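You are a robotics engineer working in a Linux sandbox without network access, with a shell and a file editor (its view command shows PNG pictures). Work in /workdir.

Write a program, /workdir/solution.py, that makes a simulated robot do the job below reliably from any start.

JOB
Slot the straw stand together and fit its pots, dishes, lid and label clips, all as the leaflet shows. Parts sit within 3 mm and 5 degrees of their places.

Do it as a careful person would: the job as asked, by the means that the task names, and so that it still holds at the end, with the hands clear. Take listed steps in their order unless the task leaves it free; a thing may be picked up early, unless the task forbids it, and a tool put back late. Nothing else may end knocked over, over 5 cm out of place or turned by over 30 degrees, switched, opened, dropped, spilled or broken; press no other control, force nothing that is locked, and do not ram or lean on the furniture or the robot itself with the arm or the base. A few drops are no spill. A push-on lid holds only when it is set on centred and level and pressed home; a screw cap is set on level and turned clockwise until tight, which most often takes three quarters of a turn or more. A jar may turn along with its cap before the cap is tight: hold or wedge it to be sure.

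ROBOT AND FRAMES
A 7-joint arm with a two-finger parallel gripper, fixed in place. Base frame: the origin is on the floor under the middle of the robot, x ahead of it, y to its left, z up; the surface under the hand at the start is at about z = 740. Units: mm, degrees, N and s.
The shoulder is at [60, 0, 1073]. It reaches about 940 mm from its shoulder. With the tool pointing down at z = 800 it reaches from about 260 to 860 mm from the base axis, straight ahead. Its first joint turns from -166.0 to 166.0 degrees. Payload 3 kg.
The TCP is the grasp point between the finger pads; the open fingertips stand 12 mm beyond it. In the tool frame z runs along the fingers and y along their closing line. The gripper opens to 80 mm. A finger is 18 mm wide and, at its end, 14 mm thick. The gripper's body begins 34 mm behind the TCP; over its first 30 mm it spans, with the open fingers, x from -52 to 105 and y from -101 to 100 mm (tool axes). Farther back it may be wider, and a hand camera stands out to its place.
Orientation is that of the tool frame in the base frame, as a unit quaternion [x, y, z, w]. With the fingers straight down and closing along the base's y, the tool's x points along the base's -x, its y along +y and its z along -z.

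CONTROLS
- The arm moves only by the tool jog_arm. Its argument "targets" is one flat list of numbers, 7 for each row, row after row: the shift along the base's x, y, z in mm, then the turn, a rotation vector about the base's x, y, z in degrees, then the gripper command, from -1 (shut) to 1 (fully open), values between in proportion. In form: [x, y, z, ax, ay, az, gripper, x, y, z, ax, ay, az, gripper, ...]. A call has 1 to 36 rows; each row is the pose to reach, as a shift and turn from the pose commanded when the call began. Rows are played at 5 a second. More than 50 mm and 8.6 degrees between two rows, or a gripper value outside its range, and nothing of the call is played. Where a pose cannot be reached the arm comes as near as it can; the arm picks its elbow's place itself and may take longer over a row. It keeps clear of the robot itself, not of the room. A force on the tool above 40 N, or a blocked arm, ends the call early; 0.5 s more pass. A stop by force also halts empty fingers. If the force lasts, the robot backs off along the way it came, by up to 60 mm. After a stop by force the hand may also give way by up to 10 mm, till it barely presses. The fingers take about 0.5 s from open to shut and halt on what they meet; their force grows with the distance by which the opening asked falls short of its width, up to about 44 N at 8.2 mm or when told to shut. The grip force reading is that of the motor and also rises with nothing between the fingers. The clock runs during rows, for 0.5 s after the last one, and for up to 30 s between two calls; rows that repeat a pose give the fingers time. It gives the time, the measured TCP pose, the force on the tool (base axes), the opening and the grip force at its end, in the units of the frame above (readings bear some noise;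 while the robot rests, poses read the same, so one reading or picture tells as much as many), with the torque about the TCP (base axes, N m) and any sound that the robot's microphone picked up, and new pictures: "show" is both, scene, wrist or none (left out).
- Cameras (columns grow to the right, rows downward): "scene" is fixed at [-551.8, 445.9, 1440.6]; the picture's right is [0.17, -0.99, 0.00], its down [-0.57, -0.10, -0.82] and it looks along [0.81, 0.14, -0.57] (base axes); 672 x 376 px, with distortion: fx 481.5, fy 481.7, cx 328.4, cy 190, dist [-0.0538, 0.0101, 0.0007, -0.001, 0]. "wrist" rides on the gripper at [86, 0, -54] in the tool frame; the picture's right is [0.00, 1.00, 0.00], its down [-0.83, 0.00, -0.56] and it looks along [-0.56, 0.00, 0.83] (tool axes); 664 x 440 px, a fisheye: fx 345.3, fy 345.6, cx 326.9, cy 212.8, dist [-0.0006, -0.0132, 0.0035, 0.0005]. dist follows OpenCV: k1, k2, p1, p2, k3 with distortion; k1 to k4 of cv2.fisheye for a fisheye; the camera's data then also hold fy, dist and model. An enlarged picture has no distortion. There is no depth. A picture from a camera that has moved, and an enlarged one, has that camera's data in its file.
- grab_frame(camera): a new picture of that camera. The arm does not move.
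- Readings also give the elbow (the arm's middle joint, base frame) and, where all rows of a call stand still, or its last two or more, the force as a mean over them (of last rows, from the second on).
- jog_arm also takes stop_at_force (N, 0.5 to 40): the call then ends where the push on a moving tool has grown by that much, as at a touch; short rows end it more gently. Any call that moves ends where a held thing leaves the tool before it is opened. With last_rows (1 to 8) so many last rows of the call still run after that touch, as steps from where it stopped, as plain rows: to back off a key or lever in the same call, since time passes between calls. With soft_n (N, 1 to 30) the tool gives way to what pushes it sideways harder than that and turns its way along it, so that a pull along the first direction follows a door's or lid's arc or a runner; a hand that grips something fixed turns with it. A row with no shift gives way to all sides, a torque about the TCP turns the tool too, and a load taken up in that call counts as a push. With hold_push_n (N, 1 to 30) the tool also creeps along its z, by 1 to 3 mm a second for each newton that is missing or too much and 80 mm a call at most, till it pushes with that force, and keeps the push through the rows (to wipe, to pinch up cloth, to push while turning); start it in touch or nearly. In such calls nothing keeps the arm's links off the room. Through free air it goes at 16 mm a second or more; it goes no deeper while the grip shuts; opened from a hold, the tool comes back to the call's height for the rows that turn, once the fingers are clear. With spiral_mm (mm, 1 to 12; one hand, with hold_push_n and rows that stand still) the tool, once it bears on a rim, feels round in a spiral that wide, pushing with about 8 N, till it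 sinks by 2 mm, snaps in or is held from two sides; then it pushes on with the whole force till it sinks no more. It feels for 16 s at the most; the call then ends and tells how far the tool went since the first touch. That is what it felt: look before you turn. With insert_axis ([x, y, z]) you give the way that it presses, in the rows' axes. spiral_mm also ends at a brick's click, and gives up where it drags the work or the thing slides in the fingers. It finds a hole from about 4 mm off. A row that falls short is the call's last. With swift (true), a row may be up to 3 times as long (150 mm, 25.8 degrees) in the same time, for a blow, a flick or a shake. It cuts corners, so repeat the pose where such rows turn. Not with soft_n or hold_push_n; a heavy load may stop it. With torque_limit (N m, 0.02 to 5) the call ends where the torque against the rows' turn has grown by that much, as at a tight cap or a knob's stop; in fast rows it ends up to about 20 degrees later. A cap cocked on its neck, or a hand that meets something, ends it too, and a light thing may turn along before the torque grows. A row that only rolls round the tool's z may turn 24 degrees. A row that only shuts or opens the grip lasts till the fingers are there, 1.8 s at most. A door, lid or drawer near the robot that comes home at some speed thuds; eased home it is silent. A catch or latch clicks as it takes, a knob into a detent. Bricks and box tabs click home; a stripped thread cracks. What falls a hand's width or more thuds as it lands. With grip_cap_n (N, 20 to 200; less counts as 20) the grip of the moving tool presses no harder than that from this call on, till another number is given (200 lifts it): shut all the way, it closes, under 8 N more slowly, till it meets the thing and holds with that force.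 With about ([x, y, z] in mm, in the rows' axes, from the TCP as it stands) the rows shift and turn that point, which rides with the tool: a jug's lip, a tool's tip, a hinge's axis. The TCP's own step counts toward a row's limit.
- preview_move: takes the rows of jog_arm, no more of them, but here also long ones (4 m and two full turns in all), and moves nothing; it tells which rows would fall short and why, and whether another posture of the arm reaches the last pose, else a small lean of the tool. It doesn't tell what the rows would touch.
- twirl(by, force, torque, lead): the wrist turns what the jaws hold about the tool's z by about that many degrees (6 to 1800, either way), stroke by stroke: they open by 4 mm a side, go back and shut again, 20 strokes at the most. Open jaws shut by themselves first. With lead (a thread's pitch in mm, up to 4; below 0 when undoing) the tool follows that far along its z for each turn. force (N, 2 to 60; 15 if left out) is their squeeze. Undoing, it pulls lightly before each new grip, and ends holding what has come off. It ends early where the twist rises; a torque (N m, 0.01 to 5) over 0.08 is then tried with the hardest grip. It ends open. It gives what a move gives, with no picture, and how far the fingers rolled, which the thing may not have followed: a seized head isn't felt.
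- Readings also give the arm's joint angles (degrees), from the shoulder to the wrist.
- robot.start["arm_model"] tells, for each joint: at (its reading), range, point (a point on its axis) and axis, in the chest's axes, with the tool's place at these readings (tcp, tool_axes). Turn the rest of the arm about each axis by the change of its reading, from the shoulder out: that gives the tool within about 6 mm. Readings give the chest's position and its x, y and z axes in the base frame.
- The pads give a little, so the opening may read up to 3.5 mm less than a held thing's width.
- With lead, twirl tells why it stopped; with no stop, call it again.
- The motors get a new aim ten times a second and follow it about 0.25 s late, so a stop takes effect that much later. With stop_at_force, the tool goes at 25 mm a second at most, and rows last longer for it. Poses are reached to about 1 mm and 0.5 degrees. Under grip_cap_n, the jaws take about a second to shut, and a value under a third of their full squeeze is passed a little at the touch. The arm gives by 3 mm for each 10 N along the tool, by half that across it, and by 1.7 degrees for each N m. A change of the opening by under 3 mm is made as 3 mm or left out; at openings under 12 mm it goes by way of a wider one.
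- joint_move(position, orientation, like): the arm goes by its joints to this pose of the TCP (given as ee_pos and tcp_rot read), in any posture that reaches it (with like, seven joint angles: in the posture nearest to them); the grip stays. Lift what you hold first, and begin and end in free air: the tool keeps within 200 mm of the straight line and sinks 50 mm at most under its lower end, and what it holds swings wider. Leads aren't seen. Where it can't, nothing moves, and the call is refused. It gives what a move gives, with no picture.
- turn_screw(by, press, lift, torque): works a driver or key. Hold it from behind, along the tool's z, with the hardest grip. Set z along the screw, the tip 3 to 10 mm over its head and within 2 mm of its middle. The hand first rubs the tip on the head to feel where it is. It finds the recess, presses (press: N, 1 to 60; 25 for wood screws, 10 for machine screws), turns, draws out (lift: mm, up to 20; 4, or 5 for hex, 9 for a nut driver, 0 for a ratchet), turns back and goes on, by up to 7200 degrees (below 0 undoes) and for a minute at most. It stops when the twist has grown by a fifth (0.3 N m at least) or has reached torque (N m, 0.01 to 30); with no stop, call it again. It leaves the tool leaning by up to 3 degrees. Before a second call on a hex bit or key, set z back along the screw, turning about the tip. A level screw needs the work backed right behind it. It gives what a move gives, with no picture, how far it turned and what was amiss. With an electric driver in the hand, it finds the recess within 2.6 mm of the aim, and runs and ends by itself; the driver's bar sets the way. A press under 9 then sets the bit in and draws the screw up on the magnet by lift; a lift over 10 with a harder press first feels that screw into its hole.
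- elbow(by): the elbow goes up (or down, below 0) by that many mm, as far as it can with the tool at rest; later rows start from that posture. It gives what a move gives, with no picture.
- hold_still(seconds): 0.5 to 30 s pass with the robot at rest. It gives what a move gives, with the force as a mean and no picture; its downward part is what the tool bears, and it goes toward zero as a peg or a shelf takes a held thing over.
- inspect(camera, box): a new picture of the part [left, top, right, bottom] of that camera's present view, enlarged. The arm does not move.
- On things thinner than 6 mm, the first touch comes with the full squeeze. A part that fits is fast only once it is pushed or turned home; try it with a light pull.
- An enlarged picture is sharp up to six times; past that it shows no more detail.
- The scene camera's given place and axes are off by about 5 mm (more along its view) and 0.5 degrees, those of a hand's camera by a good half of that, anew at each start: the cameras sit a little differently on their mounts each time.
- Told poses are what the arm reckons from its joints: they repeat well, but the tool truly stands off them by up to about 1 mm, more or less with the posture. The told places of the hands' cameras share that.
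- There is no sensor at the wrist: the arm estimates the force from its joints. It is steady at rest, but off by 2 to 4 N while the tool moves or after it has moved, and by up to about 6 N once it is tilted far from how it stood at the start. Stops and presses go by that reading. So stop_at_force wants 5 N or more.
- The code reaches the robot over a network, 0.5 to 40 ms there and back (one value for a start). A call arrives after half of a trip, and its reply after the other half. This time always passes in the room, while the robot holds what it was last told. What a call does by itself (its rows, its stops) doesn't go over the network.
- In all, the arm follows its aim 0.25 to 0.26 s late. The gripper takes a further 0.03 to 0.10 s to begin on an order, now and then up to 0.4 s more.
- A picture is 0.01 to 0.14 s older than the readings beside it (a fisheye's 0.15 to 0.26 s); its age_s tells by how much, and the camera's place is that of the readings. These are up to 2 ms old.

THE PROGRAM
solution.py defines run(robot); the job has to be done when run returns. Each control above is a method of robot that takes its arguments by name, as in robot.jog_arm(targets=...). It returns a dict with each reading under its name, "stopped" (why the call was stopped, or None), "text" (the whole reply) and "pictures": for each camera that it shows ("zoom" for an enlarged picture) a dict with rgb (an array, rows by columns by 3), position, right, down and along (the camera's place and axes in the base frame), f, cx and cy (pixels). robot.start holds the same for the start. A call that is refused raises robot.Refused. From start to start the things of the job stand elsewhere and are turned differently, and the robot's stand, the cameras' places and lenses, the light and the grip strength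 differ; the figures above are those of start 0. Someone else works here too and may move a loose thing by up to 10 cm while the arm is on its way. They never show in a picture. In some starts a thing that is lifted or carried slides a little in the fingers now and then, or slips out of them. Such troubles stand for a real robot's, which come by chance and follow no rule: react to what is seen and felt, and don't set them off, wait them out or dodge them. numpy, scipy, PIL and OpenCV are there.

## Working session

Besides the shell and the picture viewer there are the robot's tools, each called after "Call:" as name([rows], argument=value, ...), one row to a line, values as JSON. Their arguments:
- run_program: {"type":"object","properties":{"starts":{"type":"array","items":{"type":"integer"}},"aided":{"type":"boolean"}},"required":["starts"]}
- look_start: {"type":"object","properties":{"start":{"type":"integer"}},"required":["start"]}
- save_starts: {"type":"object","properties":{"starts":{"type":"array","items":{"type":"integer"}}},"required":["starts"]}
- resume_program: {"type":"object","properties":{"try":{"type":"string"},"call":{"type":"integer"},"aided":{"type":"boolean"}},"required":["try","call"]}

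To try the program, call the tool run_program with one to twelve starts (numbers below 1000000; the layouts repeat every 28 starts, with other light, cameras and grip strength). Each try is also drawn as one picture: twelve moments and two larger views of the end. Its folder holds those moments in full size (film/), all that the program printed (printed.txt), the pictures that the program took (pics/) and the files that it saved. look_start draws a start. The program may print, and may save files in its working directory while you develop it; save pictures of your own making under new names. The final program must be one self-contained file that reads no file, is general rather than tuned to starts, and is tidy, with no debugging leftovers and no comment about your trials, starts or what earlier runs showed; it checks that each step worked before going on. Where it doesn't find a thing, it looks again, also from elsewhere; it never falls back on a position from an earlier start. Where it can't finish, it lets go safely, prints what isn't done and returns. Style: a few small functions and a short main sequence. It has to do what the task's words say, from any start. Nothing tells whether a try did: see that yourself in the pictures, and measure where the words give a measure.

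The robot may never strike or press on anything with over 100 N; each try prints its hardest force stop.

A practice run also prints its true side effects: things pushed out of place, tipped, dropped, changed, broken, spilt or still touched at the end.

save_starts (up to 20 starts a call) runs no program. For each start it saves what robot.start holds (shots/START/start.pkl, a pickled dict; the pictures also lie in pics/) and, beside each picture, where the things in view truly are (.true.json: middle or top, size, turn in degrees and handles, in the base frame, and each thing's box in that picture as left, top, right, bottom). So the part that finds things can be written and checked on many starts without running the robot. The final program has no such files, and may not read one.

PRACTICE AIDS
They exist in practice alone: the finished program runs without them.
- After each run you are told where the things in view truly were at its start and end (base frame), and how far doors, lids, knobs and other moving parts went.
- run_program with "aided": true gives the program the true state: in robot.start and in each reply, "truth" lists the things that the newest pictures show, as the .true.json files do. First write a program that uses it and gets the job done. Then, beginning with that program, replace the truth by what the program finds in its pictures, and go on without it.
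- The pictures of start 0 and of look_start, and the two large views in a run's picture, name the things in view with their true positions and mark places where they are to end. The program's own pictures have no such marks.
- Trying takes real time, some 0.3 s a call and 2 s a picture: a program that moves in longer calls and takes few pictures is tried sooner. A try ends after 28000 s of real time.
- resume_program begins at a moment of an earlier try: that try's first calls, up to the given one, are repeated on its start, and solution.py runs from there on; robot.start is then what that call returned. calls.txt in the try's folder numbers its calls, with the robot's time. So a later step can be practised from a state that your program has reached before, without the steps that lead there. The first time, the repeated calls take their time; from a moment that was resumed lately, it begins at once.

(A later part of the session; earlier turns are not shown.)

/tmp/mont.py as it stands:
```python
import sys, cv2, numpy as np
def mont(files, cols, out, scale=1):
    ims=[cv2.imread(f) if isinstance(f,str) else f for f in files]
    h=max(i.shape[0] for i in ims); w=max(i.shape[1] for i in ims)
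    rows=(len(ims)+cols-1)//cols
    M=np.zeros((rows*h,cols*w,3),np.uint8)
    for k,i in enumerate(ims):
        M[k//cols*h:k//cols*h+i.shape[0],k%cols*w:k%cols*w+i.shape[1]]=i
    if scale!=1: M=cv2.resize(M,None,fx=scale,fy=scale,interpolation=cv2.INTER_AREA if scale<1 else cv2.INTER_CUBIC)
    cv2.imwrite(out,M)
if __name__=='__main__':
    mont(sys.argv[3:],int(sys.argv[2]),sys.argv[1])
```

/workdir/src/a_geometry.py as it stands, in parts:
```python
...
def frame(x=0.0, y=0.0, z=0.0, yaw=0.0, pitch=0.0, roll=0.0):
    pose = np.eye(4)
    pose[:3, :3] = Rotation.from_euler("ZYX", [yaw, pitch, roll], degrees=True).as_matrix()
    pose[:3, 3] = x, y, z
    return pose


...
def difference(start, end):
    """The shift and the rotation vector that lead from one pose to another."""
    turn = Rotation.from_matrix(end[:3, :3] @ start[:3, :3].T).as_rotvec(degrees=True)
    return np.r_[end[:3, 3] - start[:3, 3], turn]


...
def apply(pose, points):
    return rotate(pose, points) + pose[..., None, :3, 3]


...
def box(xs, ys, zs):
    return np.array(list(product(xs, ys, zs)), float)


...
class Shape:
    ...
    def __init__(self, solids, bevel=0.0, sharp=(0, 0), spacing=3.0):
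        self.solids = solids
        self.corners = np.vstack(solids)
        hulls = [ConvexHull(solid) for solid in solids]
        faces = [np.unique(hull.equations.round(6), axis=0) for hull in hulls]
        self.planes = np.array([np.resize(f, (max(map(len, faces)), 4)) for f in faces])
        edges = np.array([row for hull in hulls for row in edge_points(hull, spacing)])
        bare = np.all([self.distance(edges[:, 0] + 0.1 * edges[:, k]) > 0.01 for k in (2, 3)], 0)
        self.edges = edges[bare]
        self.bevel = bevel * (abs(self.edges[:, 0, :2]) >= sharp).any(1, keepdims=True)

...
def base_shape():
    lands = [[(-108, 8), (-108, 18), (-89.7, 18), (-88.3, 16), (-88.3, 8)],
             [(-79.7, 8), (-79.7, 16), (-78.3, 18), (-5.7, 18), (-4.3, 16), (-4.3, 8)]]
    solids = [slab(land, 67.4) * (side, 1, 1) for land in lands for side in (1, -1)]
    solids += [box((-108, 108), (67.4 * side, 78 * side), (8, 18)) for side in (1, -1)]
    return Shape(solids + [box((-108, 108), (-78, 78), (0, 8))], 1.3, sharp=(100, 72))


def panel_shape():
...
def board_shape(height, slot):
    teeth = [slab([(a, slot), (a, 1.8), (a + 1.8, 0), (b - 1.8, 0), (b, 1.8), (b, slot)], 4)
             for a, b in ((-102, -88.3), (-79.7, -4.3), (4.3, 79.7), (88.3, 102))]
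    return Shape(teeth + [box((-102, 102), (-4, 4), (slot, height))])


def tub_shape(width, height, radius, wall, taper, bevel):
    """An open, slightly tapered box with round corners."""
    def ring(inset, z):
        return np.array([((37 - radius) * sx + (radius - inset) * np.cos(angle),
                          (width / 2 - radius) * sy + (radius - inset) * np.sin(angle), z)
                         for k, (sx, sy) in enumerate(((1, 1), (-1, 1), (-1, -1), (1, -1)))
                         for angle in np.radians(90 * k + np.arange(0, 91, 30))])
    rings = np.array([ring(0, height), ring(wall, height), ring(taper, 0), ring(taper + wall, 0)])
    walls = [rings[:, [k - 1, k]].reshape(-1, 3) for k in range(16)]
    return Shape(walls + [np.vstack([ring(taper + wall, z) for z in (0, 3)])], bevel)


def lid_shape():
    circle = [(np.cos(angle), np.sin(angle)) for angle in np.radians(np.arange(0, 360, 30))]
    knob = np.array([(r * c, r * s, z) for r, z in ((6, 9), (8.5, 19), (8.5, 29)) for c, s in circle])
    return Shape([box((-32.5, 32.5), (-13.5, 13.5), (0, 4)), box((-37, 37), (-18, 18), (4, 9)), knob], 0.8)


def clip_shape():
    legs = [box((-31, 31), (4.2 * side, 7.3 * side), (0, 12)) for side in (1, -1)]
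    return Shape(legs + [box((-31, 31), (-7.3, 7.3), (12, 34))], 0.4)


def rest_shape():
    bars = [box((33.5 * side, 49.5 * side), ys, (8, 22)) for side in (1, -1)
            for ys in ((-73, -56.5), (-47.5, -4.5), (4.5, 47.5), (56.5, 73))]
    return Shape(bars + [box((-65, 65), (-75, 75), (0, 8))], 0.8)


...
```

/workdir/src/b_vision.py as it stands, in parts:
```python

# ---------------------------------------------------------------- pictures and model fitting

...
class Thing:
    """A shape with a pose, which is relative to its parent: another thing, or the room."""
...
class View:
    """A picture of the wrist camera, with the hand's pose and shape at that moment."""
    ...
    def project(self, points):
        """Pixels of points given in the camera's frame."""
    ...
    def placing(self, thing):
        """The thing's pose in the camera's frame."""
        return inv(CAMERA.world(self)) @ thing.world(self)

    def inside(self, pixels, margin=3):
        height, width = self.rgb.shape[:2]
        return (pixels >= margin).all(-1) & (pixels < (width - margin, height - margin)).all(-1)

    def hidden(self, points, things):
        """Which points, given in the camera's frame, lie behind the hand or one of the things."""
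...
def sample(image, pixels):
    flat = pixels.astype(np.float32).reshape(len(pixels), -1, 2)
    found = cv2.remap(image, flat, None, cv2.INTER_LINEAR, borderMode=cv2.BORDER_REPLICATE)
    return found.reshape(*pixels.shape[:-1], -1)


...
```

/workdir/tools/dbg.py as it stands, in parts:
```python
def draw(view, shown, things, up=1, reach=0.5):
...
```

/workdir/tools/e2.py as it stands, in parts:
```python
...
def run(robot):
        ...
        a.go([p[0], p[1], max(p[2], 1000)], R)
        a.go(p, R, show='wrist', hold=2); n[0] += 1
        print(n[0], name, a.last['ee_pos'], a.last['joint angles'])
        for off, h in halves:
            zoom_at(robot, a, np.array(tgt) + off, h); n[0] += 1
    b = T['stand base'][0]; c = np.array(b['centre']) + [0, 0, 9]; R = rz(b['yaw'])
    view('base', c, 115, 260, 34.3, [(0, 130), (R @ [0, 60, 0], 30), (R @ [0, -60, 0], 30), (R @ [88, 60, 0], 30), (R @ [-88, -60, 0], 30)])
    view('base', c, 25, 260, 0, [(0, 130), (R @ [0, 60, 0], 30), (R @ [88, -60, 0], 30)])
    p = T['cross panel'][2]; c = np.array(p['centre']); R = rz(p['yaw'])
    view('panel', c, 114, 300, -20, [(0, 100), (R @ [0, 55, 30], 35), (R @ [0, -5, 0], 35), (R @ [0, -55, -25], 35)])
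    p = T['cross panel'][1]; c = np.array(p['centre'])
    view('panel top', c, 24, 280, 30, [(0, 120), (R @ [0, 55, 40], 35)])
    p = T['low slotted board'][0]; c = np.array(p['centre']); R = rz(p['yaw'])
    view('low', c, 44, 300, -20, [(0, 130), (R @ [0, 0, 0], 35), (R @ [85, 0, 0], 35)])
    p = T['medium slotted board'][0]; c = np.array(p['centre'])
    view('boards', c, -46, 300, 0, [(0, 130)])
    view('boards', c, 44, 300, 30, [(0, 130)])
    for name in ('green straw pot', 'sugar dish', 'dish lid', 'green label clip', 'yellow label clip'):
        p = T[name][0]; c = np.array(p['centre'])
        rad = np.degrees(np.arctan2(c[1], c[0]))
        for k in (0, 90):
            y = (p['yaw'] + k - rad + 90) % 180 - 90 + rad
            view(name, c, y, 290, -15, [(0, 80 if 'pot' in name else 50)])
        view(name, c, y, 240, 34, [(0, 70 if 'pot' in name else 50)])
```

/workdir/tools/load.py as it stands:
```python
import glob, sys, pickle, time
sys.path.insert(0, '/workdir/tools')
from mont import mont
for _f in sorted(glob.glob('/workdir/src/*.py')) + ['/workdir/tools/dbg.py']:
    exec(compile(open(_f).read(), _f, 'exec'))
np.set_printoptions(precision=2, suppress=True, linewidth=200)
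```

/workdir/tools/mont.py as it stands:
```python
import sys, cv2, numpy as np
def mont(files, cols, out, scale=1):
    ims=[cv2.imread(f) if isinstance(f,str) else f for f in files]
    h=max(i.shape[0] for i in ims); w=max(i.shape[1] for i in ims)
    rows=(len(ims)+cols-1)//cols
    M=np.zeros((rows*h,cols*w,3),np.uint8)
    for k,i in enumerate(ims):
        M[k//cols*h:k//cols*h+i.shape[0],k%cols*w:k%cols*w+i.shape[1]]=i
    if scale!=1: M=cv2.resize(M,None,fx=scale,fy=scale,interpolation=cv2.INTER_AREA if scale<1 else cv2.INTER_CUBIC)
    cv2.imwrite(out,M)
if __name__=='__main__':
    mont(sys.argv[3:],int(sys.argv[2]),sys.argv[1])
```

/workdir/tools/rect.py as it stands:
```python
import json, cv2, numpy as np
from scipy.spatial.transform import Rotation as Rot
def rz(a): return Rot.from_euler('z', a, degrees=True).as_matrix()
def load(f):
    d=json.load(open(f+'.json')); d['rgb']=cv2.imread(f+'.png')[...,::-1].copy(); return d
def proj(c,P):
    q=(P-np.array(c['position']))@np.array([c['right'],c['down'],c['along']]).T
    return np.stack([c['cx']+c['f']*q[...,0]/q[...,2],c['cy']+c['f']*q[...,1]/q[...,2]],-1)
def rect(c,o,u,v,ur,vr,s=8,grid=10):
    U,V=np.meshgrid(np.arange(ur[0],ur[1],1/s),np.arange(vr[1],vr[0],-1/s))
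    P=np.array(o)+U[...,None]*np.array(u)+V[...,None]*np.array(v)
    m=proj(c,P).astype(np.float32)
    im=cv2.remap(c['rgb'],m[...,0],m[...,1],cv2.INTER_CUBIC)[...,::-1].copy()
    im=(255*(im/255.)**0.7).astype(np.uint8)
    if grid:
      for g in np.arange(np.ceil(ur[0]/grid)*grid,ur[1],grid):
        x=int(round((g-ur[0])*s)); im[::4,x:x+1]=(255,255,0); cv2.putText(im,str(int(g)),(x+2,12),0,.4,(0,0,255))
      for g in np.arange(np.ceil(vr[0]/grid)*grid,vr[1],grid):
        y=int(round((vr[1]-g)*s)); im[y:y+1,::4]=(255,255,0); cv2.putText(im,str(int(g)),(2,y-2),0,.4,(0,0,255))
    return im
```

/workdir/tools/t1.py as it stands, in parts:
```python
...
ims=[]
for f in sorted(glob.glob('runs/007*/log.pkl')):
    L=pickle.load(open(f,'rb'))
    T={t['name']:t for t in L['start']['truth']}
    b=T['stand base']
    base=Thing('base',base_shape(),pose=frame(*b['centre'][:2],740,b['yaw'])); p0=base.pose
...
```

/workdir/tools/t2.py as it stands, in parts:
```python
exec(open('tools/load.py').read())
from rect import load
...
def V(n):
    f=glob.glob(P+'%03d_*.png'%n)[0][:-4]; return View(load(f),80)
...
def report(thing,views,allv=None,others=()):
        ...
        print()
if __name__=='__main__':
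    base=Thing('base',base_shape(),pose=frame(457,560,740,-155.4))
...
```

View /workdir/pics/m1.png

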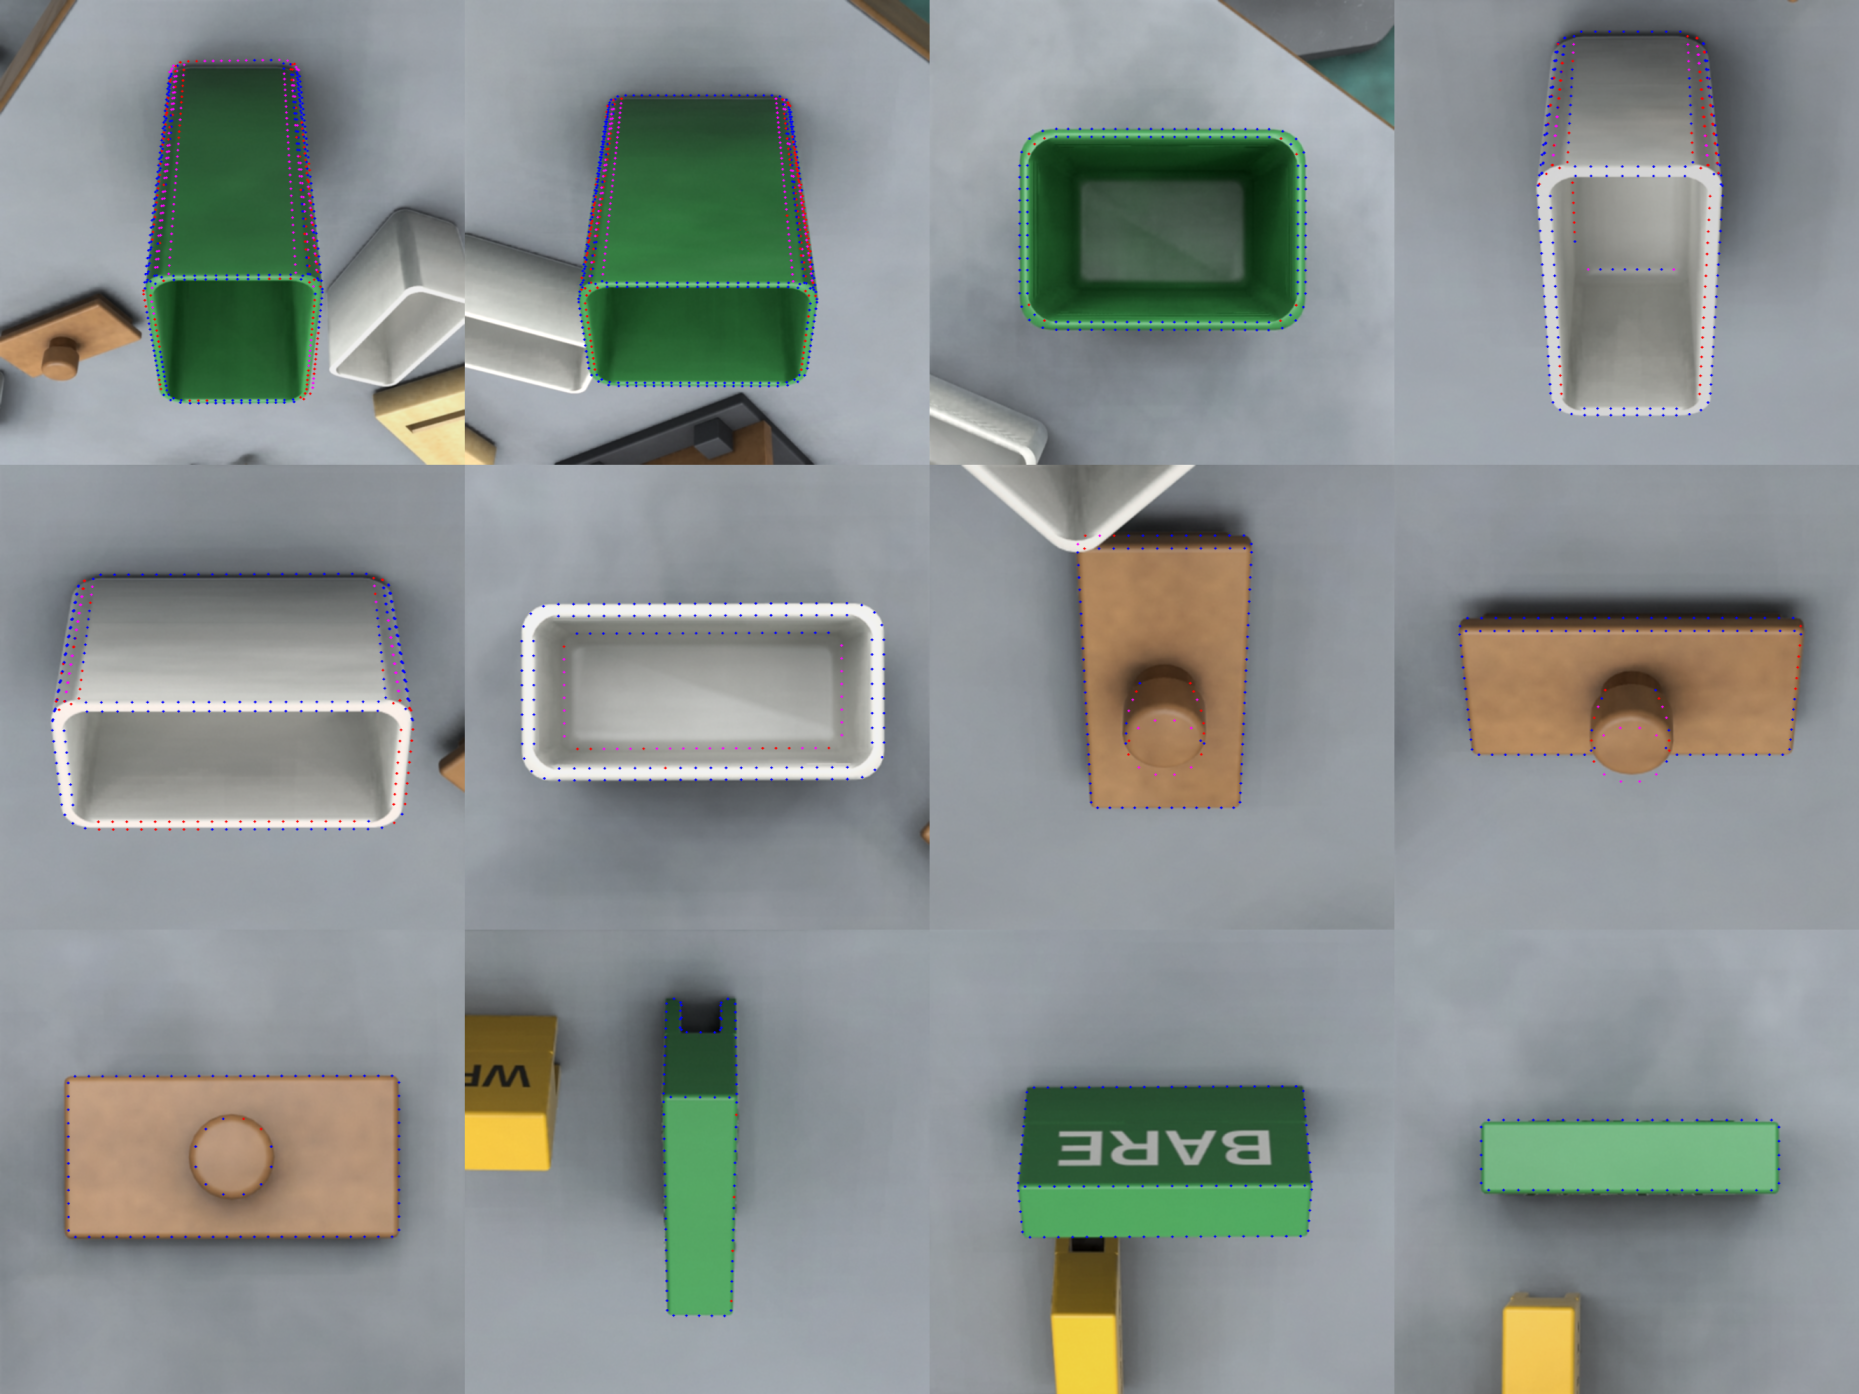

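```bash
cd /workdir; python3 - <<'EOF'
s=open('src/a_geometry.py').read()
s=s.replace("0.1 * edges[:, k]) > 0.01","0.1 * edges[:, k]) > 0.04")
s=s.replace("ring(taper + wall, z) for z in (0, 3)","ring(taper + 1, z) for z in (0, 3)")
s=s.replace("((6, 9), (8.5, 19), (8.5, 29))","((6, 12), (8.7, 20), (8.7, 29))")
s=s.replace("box((-32.5, 32.5), (-13.5, 13.5), (0, 4)), box((-37, 37), (-18, 18), (4, 9))","box((-33, 33), (-14, 14), (0, 7)), box((-37, 37), (-18, 18), (7, 12))")
open('src/a_geometry.py','w').write(s)
EOF
cat > tools/t3.py <<'EOF'
exec(open('tools/t2.py').read().split("if __name__")[0])
ims=[]
for name,shape,pose,ns in (('pot',tub_shape(52,100,8,2.4,2,1.0),frame(180,395,740,-9),(52,57,62)),('dish',tub_shape(36,46,6,2.7,2,0.2),frame(361,210,740,155),(67,72,76)),
   ('lid',lid_shape(),frame(299,288,740,-68),(81,86,91))):
    t=Thing(name,shape,pose=pose)
    print('=====',name)
    vs=[V(n) for n in ns]
    fit([t],{t:(np.eye(4),[5,5,1,.2,.2,3])},vs[2:],[t],(4,3,2,1.2,.8,.5,.4)); p1=t.pose
    for v in vs:
        t.pose=p1
        print(fit([t],{t:(np.eye(4),[5,5,1,.2,.2,3])},[v],[t],(2,2,1.2,.8,.5,.4)),difference(pose,t.pose))
        report(t,[v]); ims.append(draw(v,[t],[t]))
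mont(ims[6:]+ims[1:2],4,'pics/m1.png',.7)
EOF
python3 tools/t3.py | grep -v '^$' | cut -c1-600
cat > tools/t4.py <<'EOF'
exec(open('tools/load.py').read())
SH={'stand base':(base_shape(),0,740),'cross panel':(panel_shape(),90,748),'low slotted board':(board_shape(36,18.5),0,748),'medium slotted board':(board_shape(66,33.5),0,748),'tall slotted board':(board_shape(120,45.5),0,748),
 'green straw pot':(tub_shape(52,100,8,2.4,2,1.0),0,740),'yellow straw pot':(tub_shape(52,100,8,2.4,2,1.0),0,740),'sugar dish':(tub_shape(36,46,6,2.7,2,0.2),0,740),'dish lid':(lid_shape(),0,740),'green label clip':(clip_shape(),0,740),'yellow label clip':(clip_shape(),0,740),'panel rest':(rest_shape(),0,740),'board rest':(rest_shape(),0,740)}
def truth_things(L):
    T={}
    for m in [L['start']]+L['survey']:
        for t in m['truth']: T[(t['name'],tuple(t['centre']))]=t
    return [Thing(t['name'],SH[t['name']][0],pose=frame(*t['centre'][:2],SH[t['name']][2],t['yaw']+SH[t['name']][1])) for t in T.values() if t['name'] in SH]
if __name__=='__main__':
  import matplotlib; matplotlib.use('Agg'); import matplotlib.pyplot as plt
  fig,ax=plt.subplots(1,2,figsize=(16,8))
  col={'stand base':'orange','cross panel':'brown','low slotted board':'tan','medium slotted board':'tan','tall slotted board':'tan','green straw pot':'g','yellow straw pot':'y','sugar dish':'c','dish lid':'r','green label clip':'lime','yellow label clip':'gold','panel rest':'k','board rest':'k'}
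  rng=np.random.default_rng(0)
  for f in sorted(glob.glob('runs/007*/log.pkl')):
    L=pickle.load(open(f,'rb')); th=truth_things(L)
    for m in L['survey'][1:5]:
        v=View(m['pictures']['wrist'],80)
        g=np.median(v.rgb[20:280,100:400].reshape(-1,3),0)
        for t in th:
            P=np.vstack([rng.dirichlet(np.ones(len(s))*.5,12)@s for s in t.shape.solids]); P=P[rng.permutation(len(P))[:25]]
            q=apply(v.placing(t),P); px=v.project(q); ok=v.inside(px)&~v.hidden(q,[o for o in th if o is not t])
            if not ok.any(): continue
            c=np.log((sample(v.rgb,px[ok][:,None])[:,0]+3)/(g+3))
            ax[0].scatter(c[:,0]-c[:,1],c[:,2]-c[:,1],c=col[t.name],s=3); ax[1].scatter(c[:,0]-c[:,2],c[:,1],c=col[t.name],s=3)
    print(f,g)
  ax[0].grid();ax[1].grid();plt.tight_layout();plt.savefig('pics/m2.png',dpi=90)
EOF
python3 tools/t4.py
```

```text
===== pot
0.8554216867469879 [ 2.69  0.27 -0.47 -0.07 -0.25  0.49]
x(0,-57,100) dz+0.44; x(0,-55,100) dz+0.14; x(0,-26,99) dy-0.41; x(0,-24,100) dy+0.12; x(0,24,100) dy-0.49; x(0,26,99) dy+0.11; x(0,55,100) dz+0.11; y(-42,0,100) dz-0.53; y(-40,0,0) dx+0.17; y(-40,0,100) dz+0.16; y(-37,0,100) dz-0.34; y(-35,0,0) dx+0.11; y(-35,0,100) dz-0.10; y(35,0,100) dz-0.43; y(36,0,100) dz+0.05; y(40,0,100) dz+0.08; y(41,0,100) dz-0.05
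0.8208092485549133 [ 0.51  0.15  0.48 -0.11  0.03  0.09]
x(0,-33,100) dy-0.20; x(0,-32,0) dy-0.12; x(0,-32,100) dz+0.50; x(0,-26,100) dz-0.04; x(0,-24,0) dy+0.01; x(0,-24,100) dz+0.14; x(0,24,100) dz-0.36; x(0,26,100) dz+0.02; x(0,32,100) dz-0.01; x(0,33,100) dz-0.05; x(0,55,100) dz-0.27; y(-37,0,99) dx-0.01; y(-35,0,100) dx+0.51; y(35,0,100) dx-0.59; y(37,0,99) dx+0.01
0.9594594594594594 [ 0.88  1.03  0.99  0.01 -0.    0.19]
x(0,-34,99) dy-0.12; x(0,-32,100) dy+0.60; x(0,-26,99) dy+0.05; x(0,-24,100) dy-0.18; x(0,24,100) dy-0.02; x(0,26,99) dy+0.03; x(0,32,100) dy-0.50; x(0,34,99) dy+0.26; x(0,55,100) dy-0.03; y(-42,0,99) dx-0.16; y(-40,0,100) dx+0.56; y(-37,0,99) dx+0.06; y(-35,0,100) dx-0.02; y(35,0,100) dx-0.01; y(37,0,99) dx-0.03; y(40,0,100) dx-0.55; y(42,0,99) dx+0.17
===== dish
0.9545454545454546 [ 0.29  0.49 -0.08 -0.   -0.01  0.38]
x(0,-26,46) dy-0.34; x(0,-18,46) dy-0.00; x(0,-15,46) dy+0.23; x(0,15,46) dy-0.09; x(0,18,46) dy+0.01; x(0,26,46) dy+0.24; y(-40,0,46) dz+0.20; y(-37,0,46) dz+0.22; y(-34,0,46) dz-0.05; y(34,0,46) dx-0.05; y(35,0,0) dx+0.09; y(37,0,46) dx+0.02; y(40,0,46) dx+0.49
0.9652777777777778 [ 1.86  0.86 -0.2  -0.06  0.02  0.56]
x(0,-51,46) dz+0.14; x(0,-26,46) dz+0.07; x(0,-18,46) dy+0.06; x(0,-15,46) dy+0.05; x(0,15,46) dy-0.03; x(0,16,0) dy-0.03; x(0,18,46) dy-0.06; x(0,26,46) dy+0.49; x(0,51,46) dx+0.00; y(-40,0,46) dx-0.33; y(-37,0,46) dx-0.11; y(-34,0,46) dx-0.00; y(34,0,46) dx+0.01; y(37,0,46) dx+0.09; y(40,0,46) dx+0.32
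1.0 [ 1.23  1.18 -0.17  0.01  0.01  0.43]
x(0,-26,46) dy-0.22; x(0,-18,46) dy-0.02; x(0,-15,46) dy+0.02; x(0,15,46) dy+0.00; x(0,18,46) dy-0.01; x(0,26,46) dy+0.18; x(0,51,46) dx-0.02; y(-40,0,46) dx-0.22; y(-37,0,46) dx+0.01; y(-34,0,46) dx+0.06; y(34,0,46) dx-0.04; y(37,0,46) dx+0.00; y(40,0,46) dx+0.18
===== lid
0.859504132231405 [-0.15  1.83 -1.23 -0.03 -0.02  0.33]
x(0,-18,11) dy+0.02; x(0,18,11) dy-0.01; y(-37,0,12) dx+0.02; y(-8,0,29) dx-0.10; y(8,0,29) dx+0.14; y(33,0,0) dx+0.07; y(37,0,7) dx+0.01; y(37,0,12) dx-0.03; z(0,-9,0) dy-0.29; z(0,9,0) dy+0.46; z(1,-2,0) dy-0.31; z(1,2,0) dy-0.02
0.9154929577464789 [ 2.27  1.3  -0.51 -0.03  0.07  0.34]
x(0,-18,7) dy+0.12; x(0,-18,12) dy-0.02; x(0,-14,0) dy+0.01; x(0,-8,29) dy-0.20; x(0,8,29) dy-0.05; x(0,18,12) dy-0.16; y(-37,0,11) dx-0.10; y(37,0,11) dx+0.08; z(-9,0,0) dx-0.40; z(-2,-1,0) dx-0.21; z(2,-1,0) dx+0.51; z(9,0,0) dx+0.37
0.8571428571428571 [ 1.42  1.03 -1.59 -0.01 -0.02  0.29]
x(0,-18,11) dy+0.02; x(0,-9,28) dy-0.23; x(0,9,28) dy+0.04; x(0,18,11) dy-0.07; y(-37,0,11) dx+0.49; y(-9,0,28) dx-0.03; y(9,0,28) dx-0.06; y(37,0,11) dx+0.01Traceback (most recent call last):
  File "/workdir/tools/t4.py", line 10, in <module>
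    import matplotlib; matplotlib.use('Agg'); import matplotlib.pyplot as plt
    ^^^^^^^^^^^^^^^^^
ModuleNotFoundError: No module named 'matplotlib'
```

View /workdir/pics/m1.png

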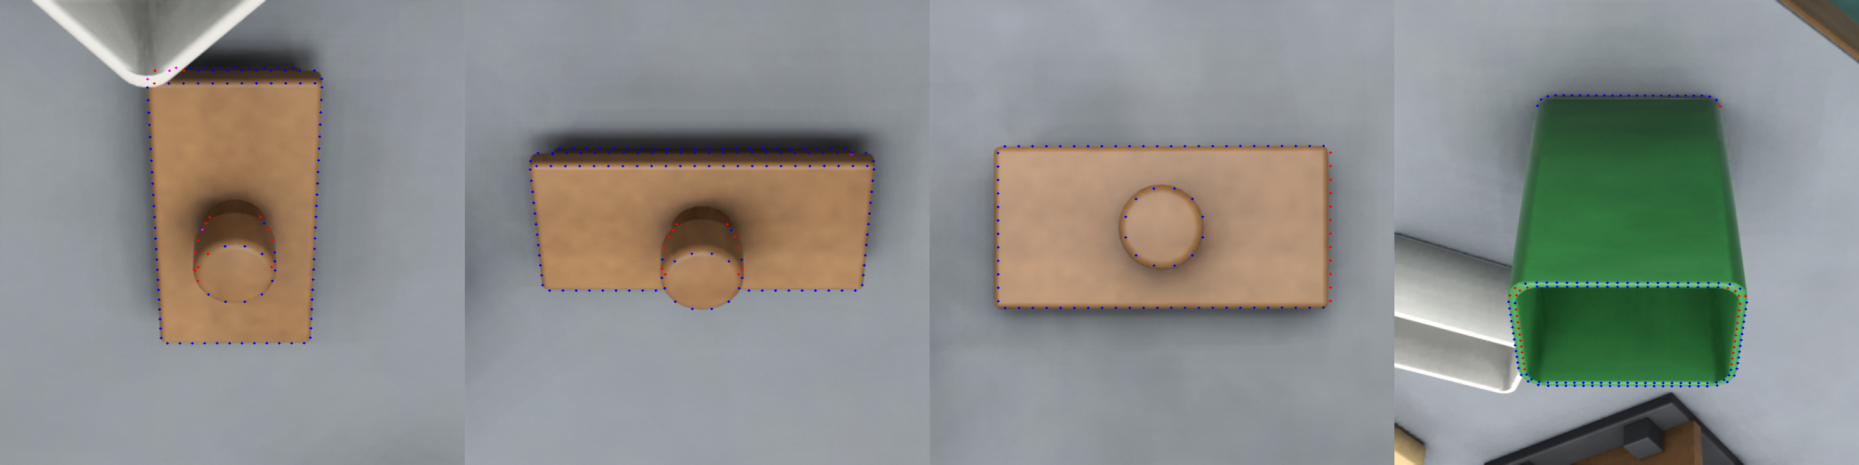

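```bash
cd /workdir && ls -la . src tools && cat src/a_geometry.py
```

```text
.:
total 36
drwxr-xr-x  8 agent agent 4096 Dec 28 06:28 .
drwxr-xr-x 22 root  root  4096 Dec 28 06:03 ..
drwxr-xr-x  2 agent agent 4096 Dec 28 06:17 pics
drwxr-xr-x 15 agent agent 4096 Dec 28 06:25 runs
drwxr-xr-x 22 agent agent 4096 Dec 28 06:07 shots
-rw-r--r--  1 agent agent 3202 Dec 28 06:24 solution.py
drwxr-xr-x  2 agent agent 4096 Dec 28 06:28 src
drwxr-xr-x  3 agent agent 4096 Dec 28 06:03 start0
drwxr-xr-x  2 agent agent 4096 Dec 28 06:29 tools

src:
total 24
drwxr-xr-x 2 agent agent 4096 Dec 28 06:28 .
drwxr-xr-x 8 agent agent 4096 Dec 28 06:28 ..
-rw-r--r-- 1 agent agent 7296 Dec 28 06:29 a_geometry.py
-rw-r--r-- 1 agent agent 7713 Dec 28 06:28 b_vision.py

tools:
total 60
drwxr-xr-x 2 agent agent 4096 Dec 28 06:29 .
drwxr-xr-x 8 agent agent 4096 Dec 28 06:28 ..
-rw-r--r-- 1 agent agent  741 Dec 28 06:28 dbg.py
-rw-r--r-- 1 agent agent 1451 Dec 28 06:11 devlib.py
-rw-r--r-- 1 agent agent  436 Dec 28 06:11 e1.py
-rw-r--r-- 1 agent agent 2589 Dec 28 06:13 e2.py
-rw-r--r-- 1 agent agent 1202 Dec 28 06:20 e3.py
-rw-r--r-- 1 agent agent 1751 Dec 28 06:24 e4.py
-rw-r--r-- 1 agent agent  278 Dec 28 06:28 load.py
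-rw-r--r-- 1 agent agent  597 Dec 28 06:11 mont.py
-rw-r--r-- 1 agent agent 1157 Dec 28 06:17 rect.py
-rw-r--r-- 1 agent agent 1100 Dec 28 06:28 t1.py
-rw-r--r-- 1 agent agent 2118 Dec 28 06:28 t2.py
-rw-r--r-- 1 agent agent  701 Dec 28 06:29 t3.py
-rw-r--r-- 1 agent agent 2194 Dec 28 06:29 t4.py
"""Builds the straw stand as its leaflet shows. Units: mm and degrees; poses are 4x4 matrices."""
from collections import namedtuple
from itertools import product

import cv2
import numpy as np
from numpy.linalg import inv, norm
from scipy.spatial import ConvexHull
from scipy.spatial.transform import Rotation

TABLE_Z = 740.0
UP = np.array([0.0, 0.0, 1.0])


class Mishap(Exception):
    """A step did not go as it should."""


# ---------------------------------------------------------------- poses and shapes

def frame(x=0.0, y=0.0, z=0.0, yaw=0.0, pitch=0.0, roll=0.0):
    pose = np.eye(4)
    pose[:3, :3] = Rotation.from_euler("ZYX", [yaw, pitch, roll], degrees=True).as_matrix()
    pose[:3, 3] = x, y, z
    return pose


def nudge(steps):
    """The pose(s) of a shift and a rotation vector."""
    steps = np.asarray(steps, float)
    pose = np.tile(np.eye(4), steps.shape[:-1] + (1, 1))
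    pose[..., :3, :3] = Rotation.from_rotvec(steps[..., 3:], degrees=True).as_matrix()
    pose[..., :3, 3] = steps[..., :3]
    return pose


def difference(start, end):
    """The shift and the rotation vector that lead from one pose to another."""
    turn = Rotation.from_matrix(end[:3, :3] @ start[:3, :3].T).as_rotvec(degrees=True)
    return np.r_[end[:3, 3] - start[:3, 3], turn]


def rotate(pose, vectors):
    return vectors @ np.swapaxes(pose[..., :3, :3], -1, -2)


def apply(pose, points):
    return rotate(pose, points) + pose[..., None, :3, 3]


def unit(vectors):
    return vectors / (norm(vectors, axis=-1, keepdims=True) + 1e-12)


def heading(vector):
    return np.degrees(np.arctan2(vector[1], vector[0]))


def box(xs, ys, zs):
    return np.array(list(product(xs, ys, zs)), float)


def slab(outline, half):
    """An outline in x and z, given a thickness in y."""
    return np.array([(x, y, z) for x, z in outline for y in (-half, half)], float)


class Shape:
    """A union of convex solids, with points along its edges; bevel is their radius outside sharp."""

    def __init__(self, solids, bevel=0.0, sharp=(0, 0), spacing=3.0):
        self.solids = solids
        self.corners = np.vstack(solids)
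        hulls = [ConvexHull(solid) for solid in solids]
        faces = [np.unique(hull.equations.round(6), axis=0) for hull in hulls]
        self.planes = np.array([np.resize(f, (max(map(len, faces)), 4)) for f in faces])
        edges = np.array([row for hull in hulls for row in edge_points(hull, spacing)])
        bare = np.all([self.distance(edges[:, 0] + 0.1 * edges[:, k]) > 0.04 for k in (2, 3)], 0)
        self.edges = edges[bare]
        self.bevel = bevel * (abs(self.edges[:, 0, :2]) >= sharp).any(1, keepdims=True)

    def distance(self, points):
        """About how far the points are outside the shape."""
        return (self.planes[..., :3] @ points.T + self.planes[..., 3:]).max(1).min(0)

    def hides(self, eye, points):
        """Which points lie behind the shape as seen from the eye."""
        rays = points - eye
        slope = self.planes[..., :3] @ rays.T + 1e-9
        crossing = -(self.planes[..., :3] @ eye + self.planes[..., 3])[..., None] / slope
        enter = np.where(slope < 0, crossing, 0).max(1)
        leave = np.where(slope > 0, crossing, 1 - 1 / norm(rays, axis=1)).min(1)
        return (enter < np.minimum(leave, 1 - 1 / norm(rays, axis=1))).any(0)


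def edge_points(hull, spacing):
    """Yields point, direction and both face normals along the edges of a convex solid."""
    for face, (corners, neighbours) in enumerate(zip(hull.simplices, hull.neighbors)):
        for k, other in enumerate(neighbours):
            first, second = hull.equations[[face, other], :3]
            start, end = hull.points[np.delete(corners, k)]
            if other > face and first @ second < 0.995:
                count = int(norm(end - start) / spacing + 0.3)
                for share in (np.arange(count) + 0.5) / max(count, 1):
                    yield start + share * (end - start), unit(end - start), first, second


def base_shape():
    lands = [[(-108, 8), (-108, 18), (-89.7, 18), (-88.3, 16), (-88.3, 8)],
             [(-79.7, 8), (-79.7, 16), (-78.3, 18), (-5.7, 18), (-4.3, 16), (-4.3, 8)]]
    solids = [slab(land, 67.4) * (side, 1, 1) for land in lands for side in (1, -1)]
    solids += [box((-108, 108), (67.4 * side, 78 * side), (8, 18)) for side in (1, -1)]
    return Shape(solids + [box((-108, 108), (-78, 78), (0, 8))], 1.3, sharp=(100, 72))


def panel_shape():
    teeth = [[(-67, 28), (-67, 44.2), (-65.2, 46), (-60.1, 46), (-58.3, 44.2), (-58.3, 28)],
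             [(-49.7, 28), (-49.7, 44.2), (-47.9, 46), (-14.1, 76), (-12.3, 74.2), (-12.3, 28)],
             [(-3.7, 43), (-3.7, 74.2), (-1.9, 76), (47.9, 100), (49.7, 98.2), (49.7, 43)],
             [(58.3, 55), (58.3, 98.2), (60.1, 100), (65.2, 100), (67, 98.2), (67, 55)]]
    steps = [box((x, 67), (-4, 4), zs) for x, zs in ((-67, (0, 28)), (-12.3, (28, 43)), (49.7, (43, 55)))]
    return Shape([slab(tooth, 4) for tooth in teeth] + steps)


def board_shape(height, slot):
    teeth = [slab([(a, slot), (a, 1.8), (a + 1.8, 0), (b - 1.8, 0), (b, 1.8), (b, slot)], 4)
             for a, b in ((-102, -88.3), (-79.7, -4.3), (4.3, 79.7), (88.3, 102))]
    return Shape(teeth + [box((-102, 102), (-4, 4), (slot, height))])


def tub_shape(width, height, radius, wall, taper, bevel):
    """An open, slightly tapered box with round corners."""
    def ring(inset, z):
        return np.array([((37 - radius) * sx + (radius - inset) * np.cos(angle),
                          (width / 2 - radius) * sy + (radius - inset) * np.sin(angle), z)
                         for k, (sx, sy) in enumerate(((1, 1), (-1, 1), (-1, -1), (1, -1)))
                         for angle in np.radians(90 * k + np.arange(0, 91, 30))])
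    rings = np.array([ring(0, height), ring(wall, height), ring(taper, 0), ring(taper + wall, 0)])
    walls = [rings[:, [k - 1, k]].reshape(-1, 3) for k in range(16)]
    return Shape(walls + [np.vstack([ring(taper + 1, z) for z in (0, 3)])], bevel)


def lid_shape():
    circle = [(np.cos(angle), np.sin(angle)) for angle in np.radians(np.arange(0, 360, 30))]
    knob = np.array([(r * c, r * s, z) for r, z in ((6, 12), (8.7, 20), (8.7, 29)) for c, s in circle])
    return Shape([box((-33, 33), (-14, 14), (0, 7)), box((-37, 37), (-18, 18), (7, 12)), knob], 0.8)


def clip_shape():
    legs = [box((-31, 31), (4.2 * side, 7.3 * side), (0, 12)) for side in (1, -1)]
    return Shape(legs + [box((-31, 31), (-7.3, 7.3), (12, 34))], 0.4)


def rest_shape():
    bars = [box((33.5 * side, 49.5 * side), ys, (8, 22)) for side in (1, -1)
            for ys in ((-73, -56.5), (-47.5, -4.5), (4.5, 47.5), (56.5, 73))]
    return Shape(bars + [box((-65, 65), (-75, 75), (0, 8))], 0.8)


def hand_shape(gap):
    """The gripper in the tool's frame."""
    finger = [box((-9, 9), (0, 14.5), (-6, 12)),
              np.vstack([box((-9, 9), (7, 15.5), [-6]), box((-10.5, 10.5), (17, 26), [-22])]),
              box((-10.5, 10.5), (11, 26), (-22, -34))]
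    body = [box((-21, 21), (-101, 101), (-34, -115)), box((-45, 45), (-45, 45), (-90, -260)),
            box((-52, -29), (-22, 22), (-45, -82))]
    fingers = [(solid + (0, gap / 2, 0)) * (1, side, 1) for solid in finger for side in (1, -1)]
    return Shape(fingers + body)
```

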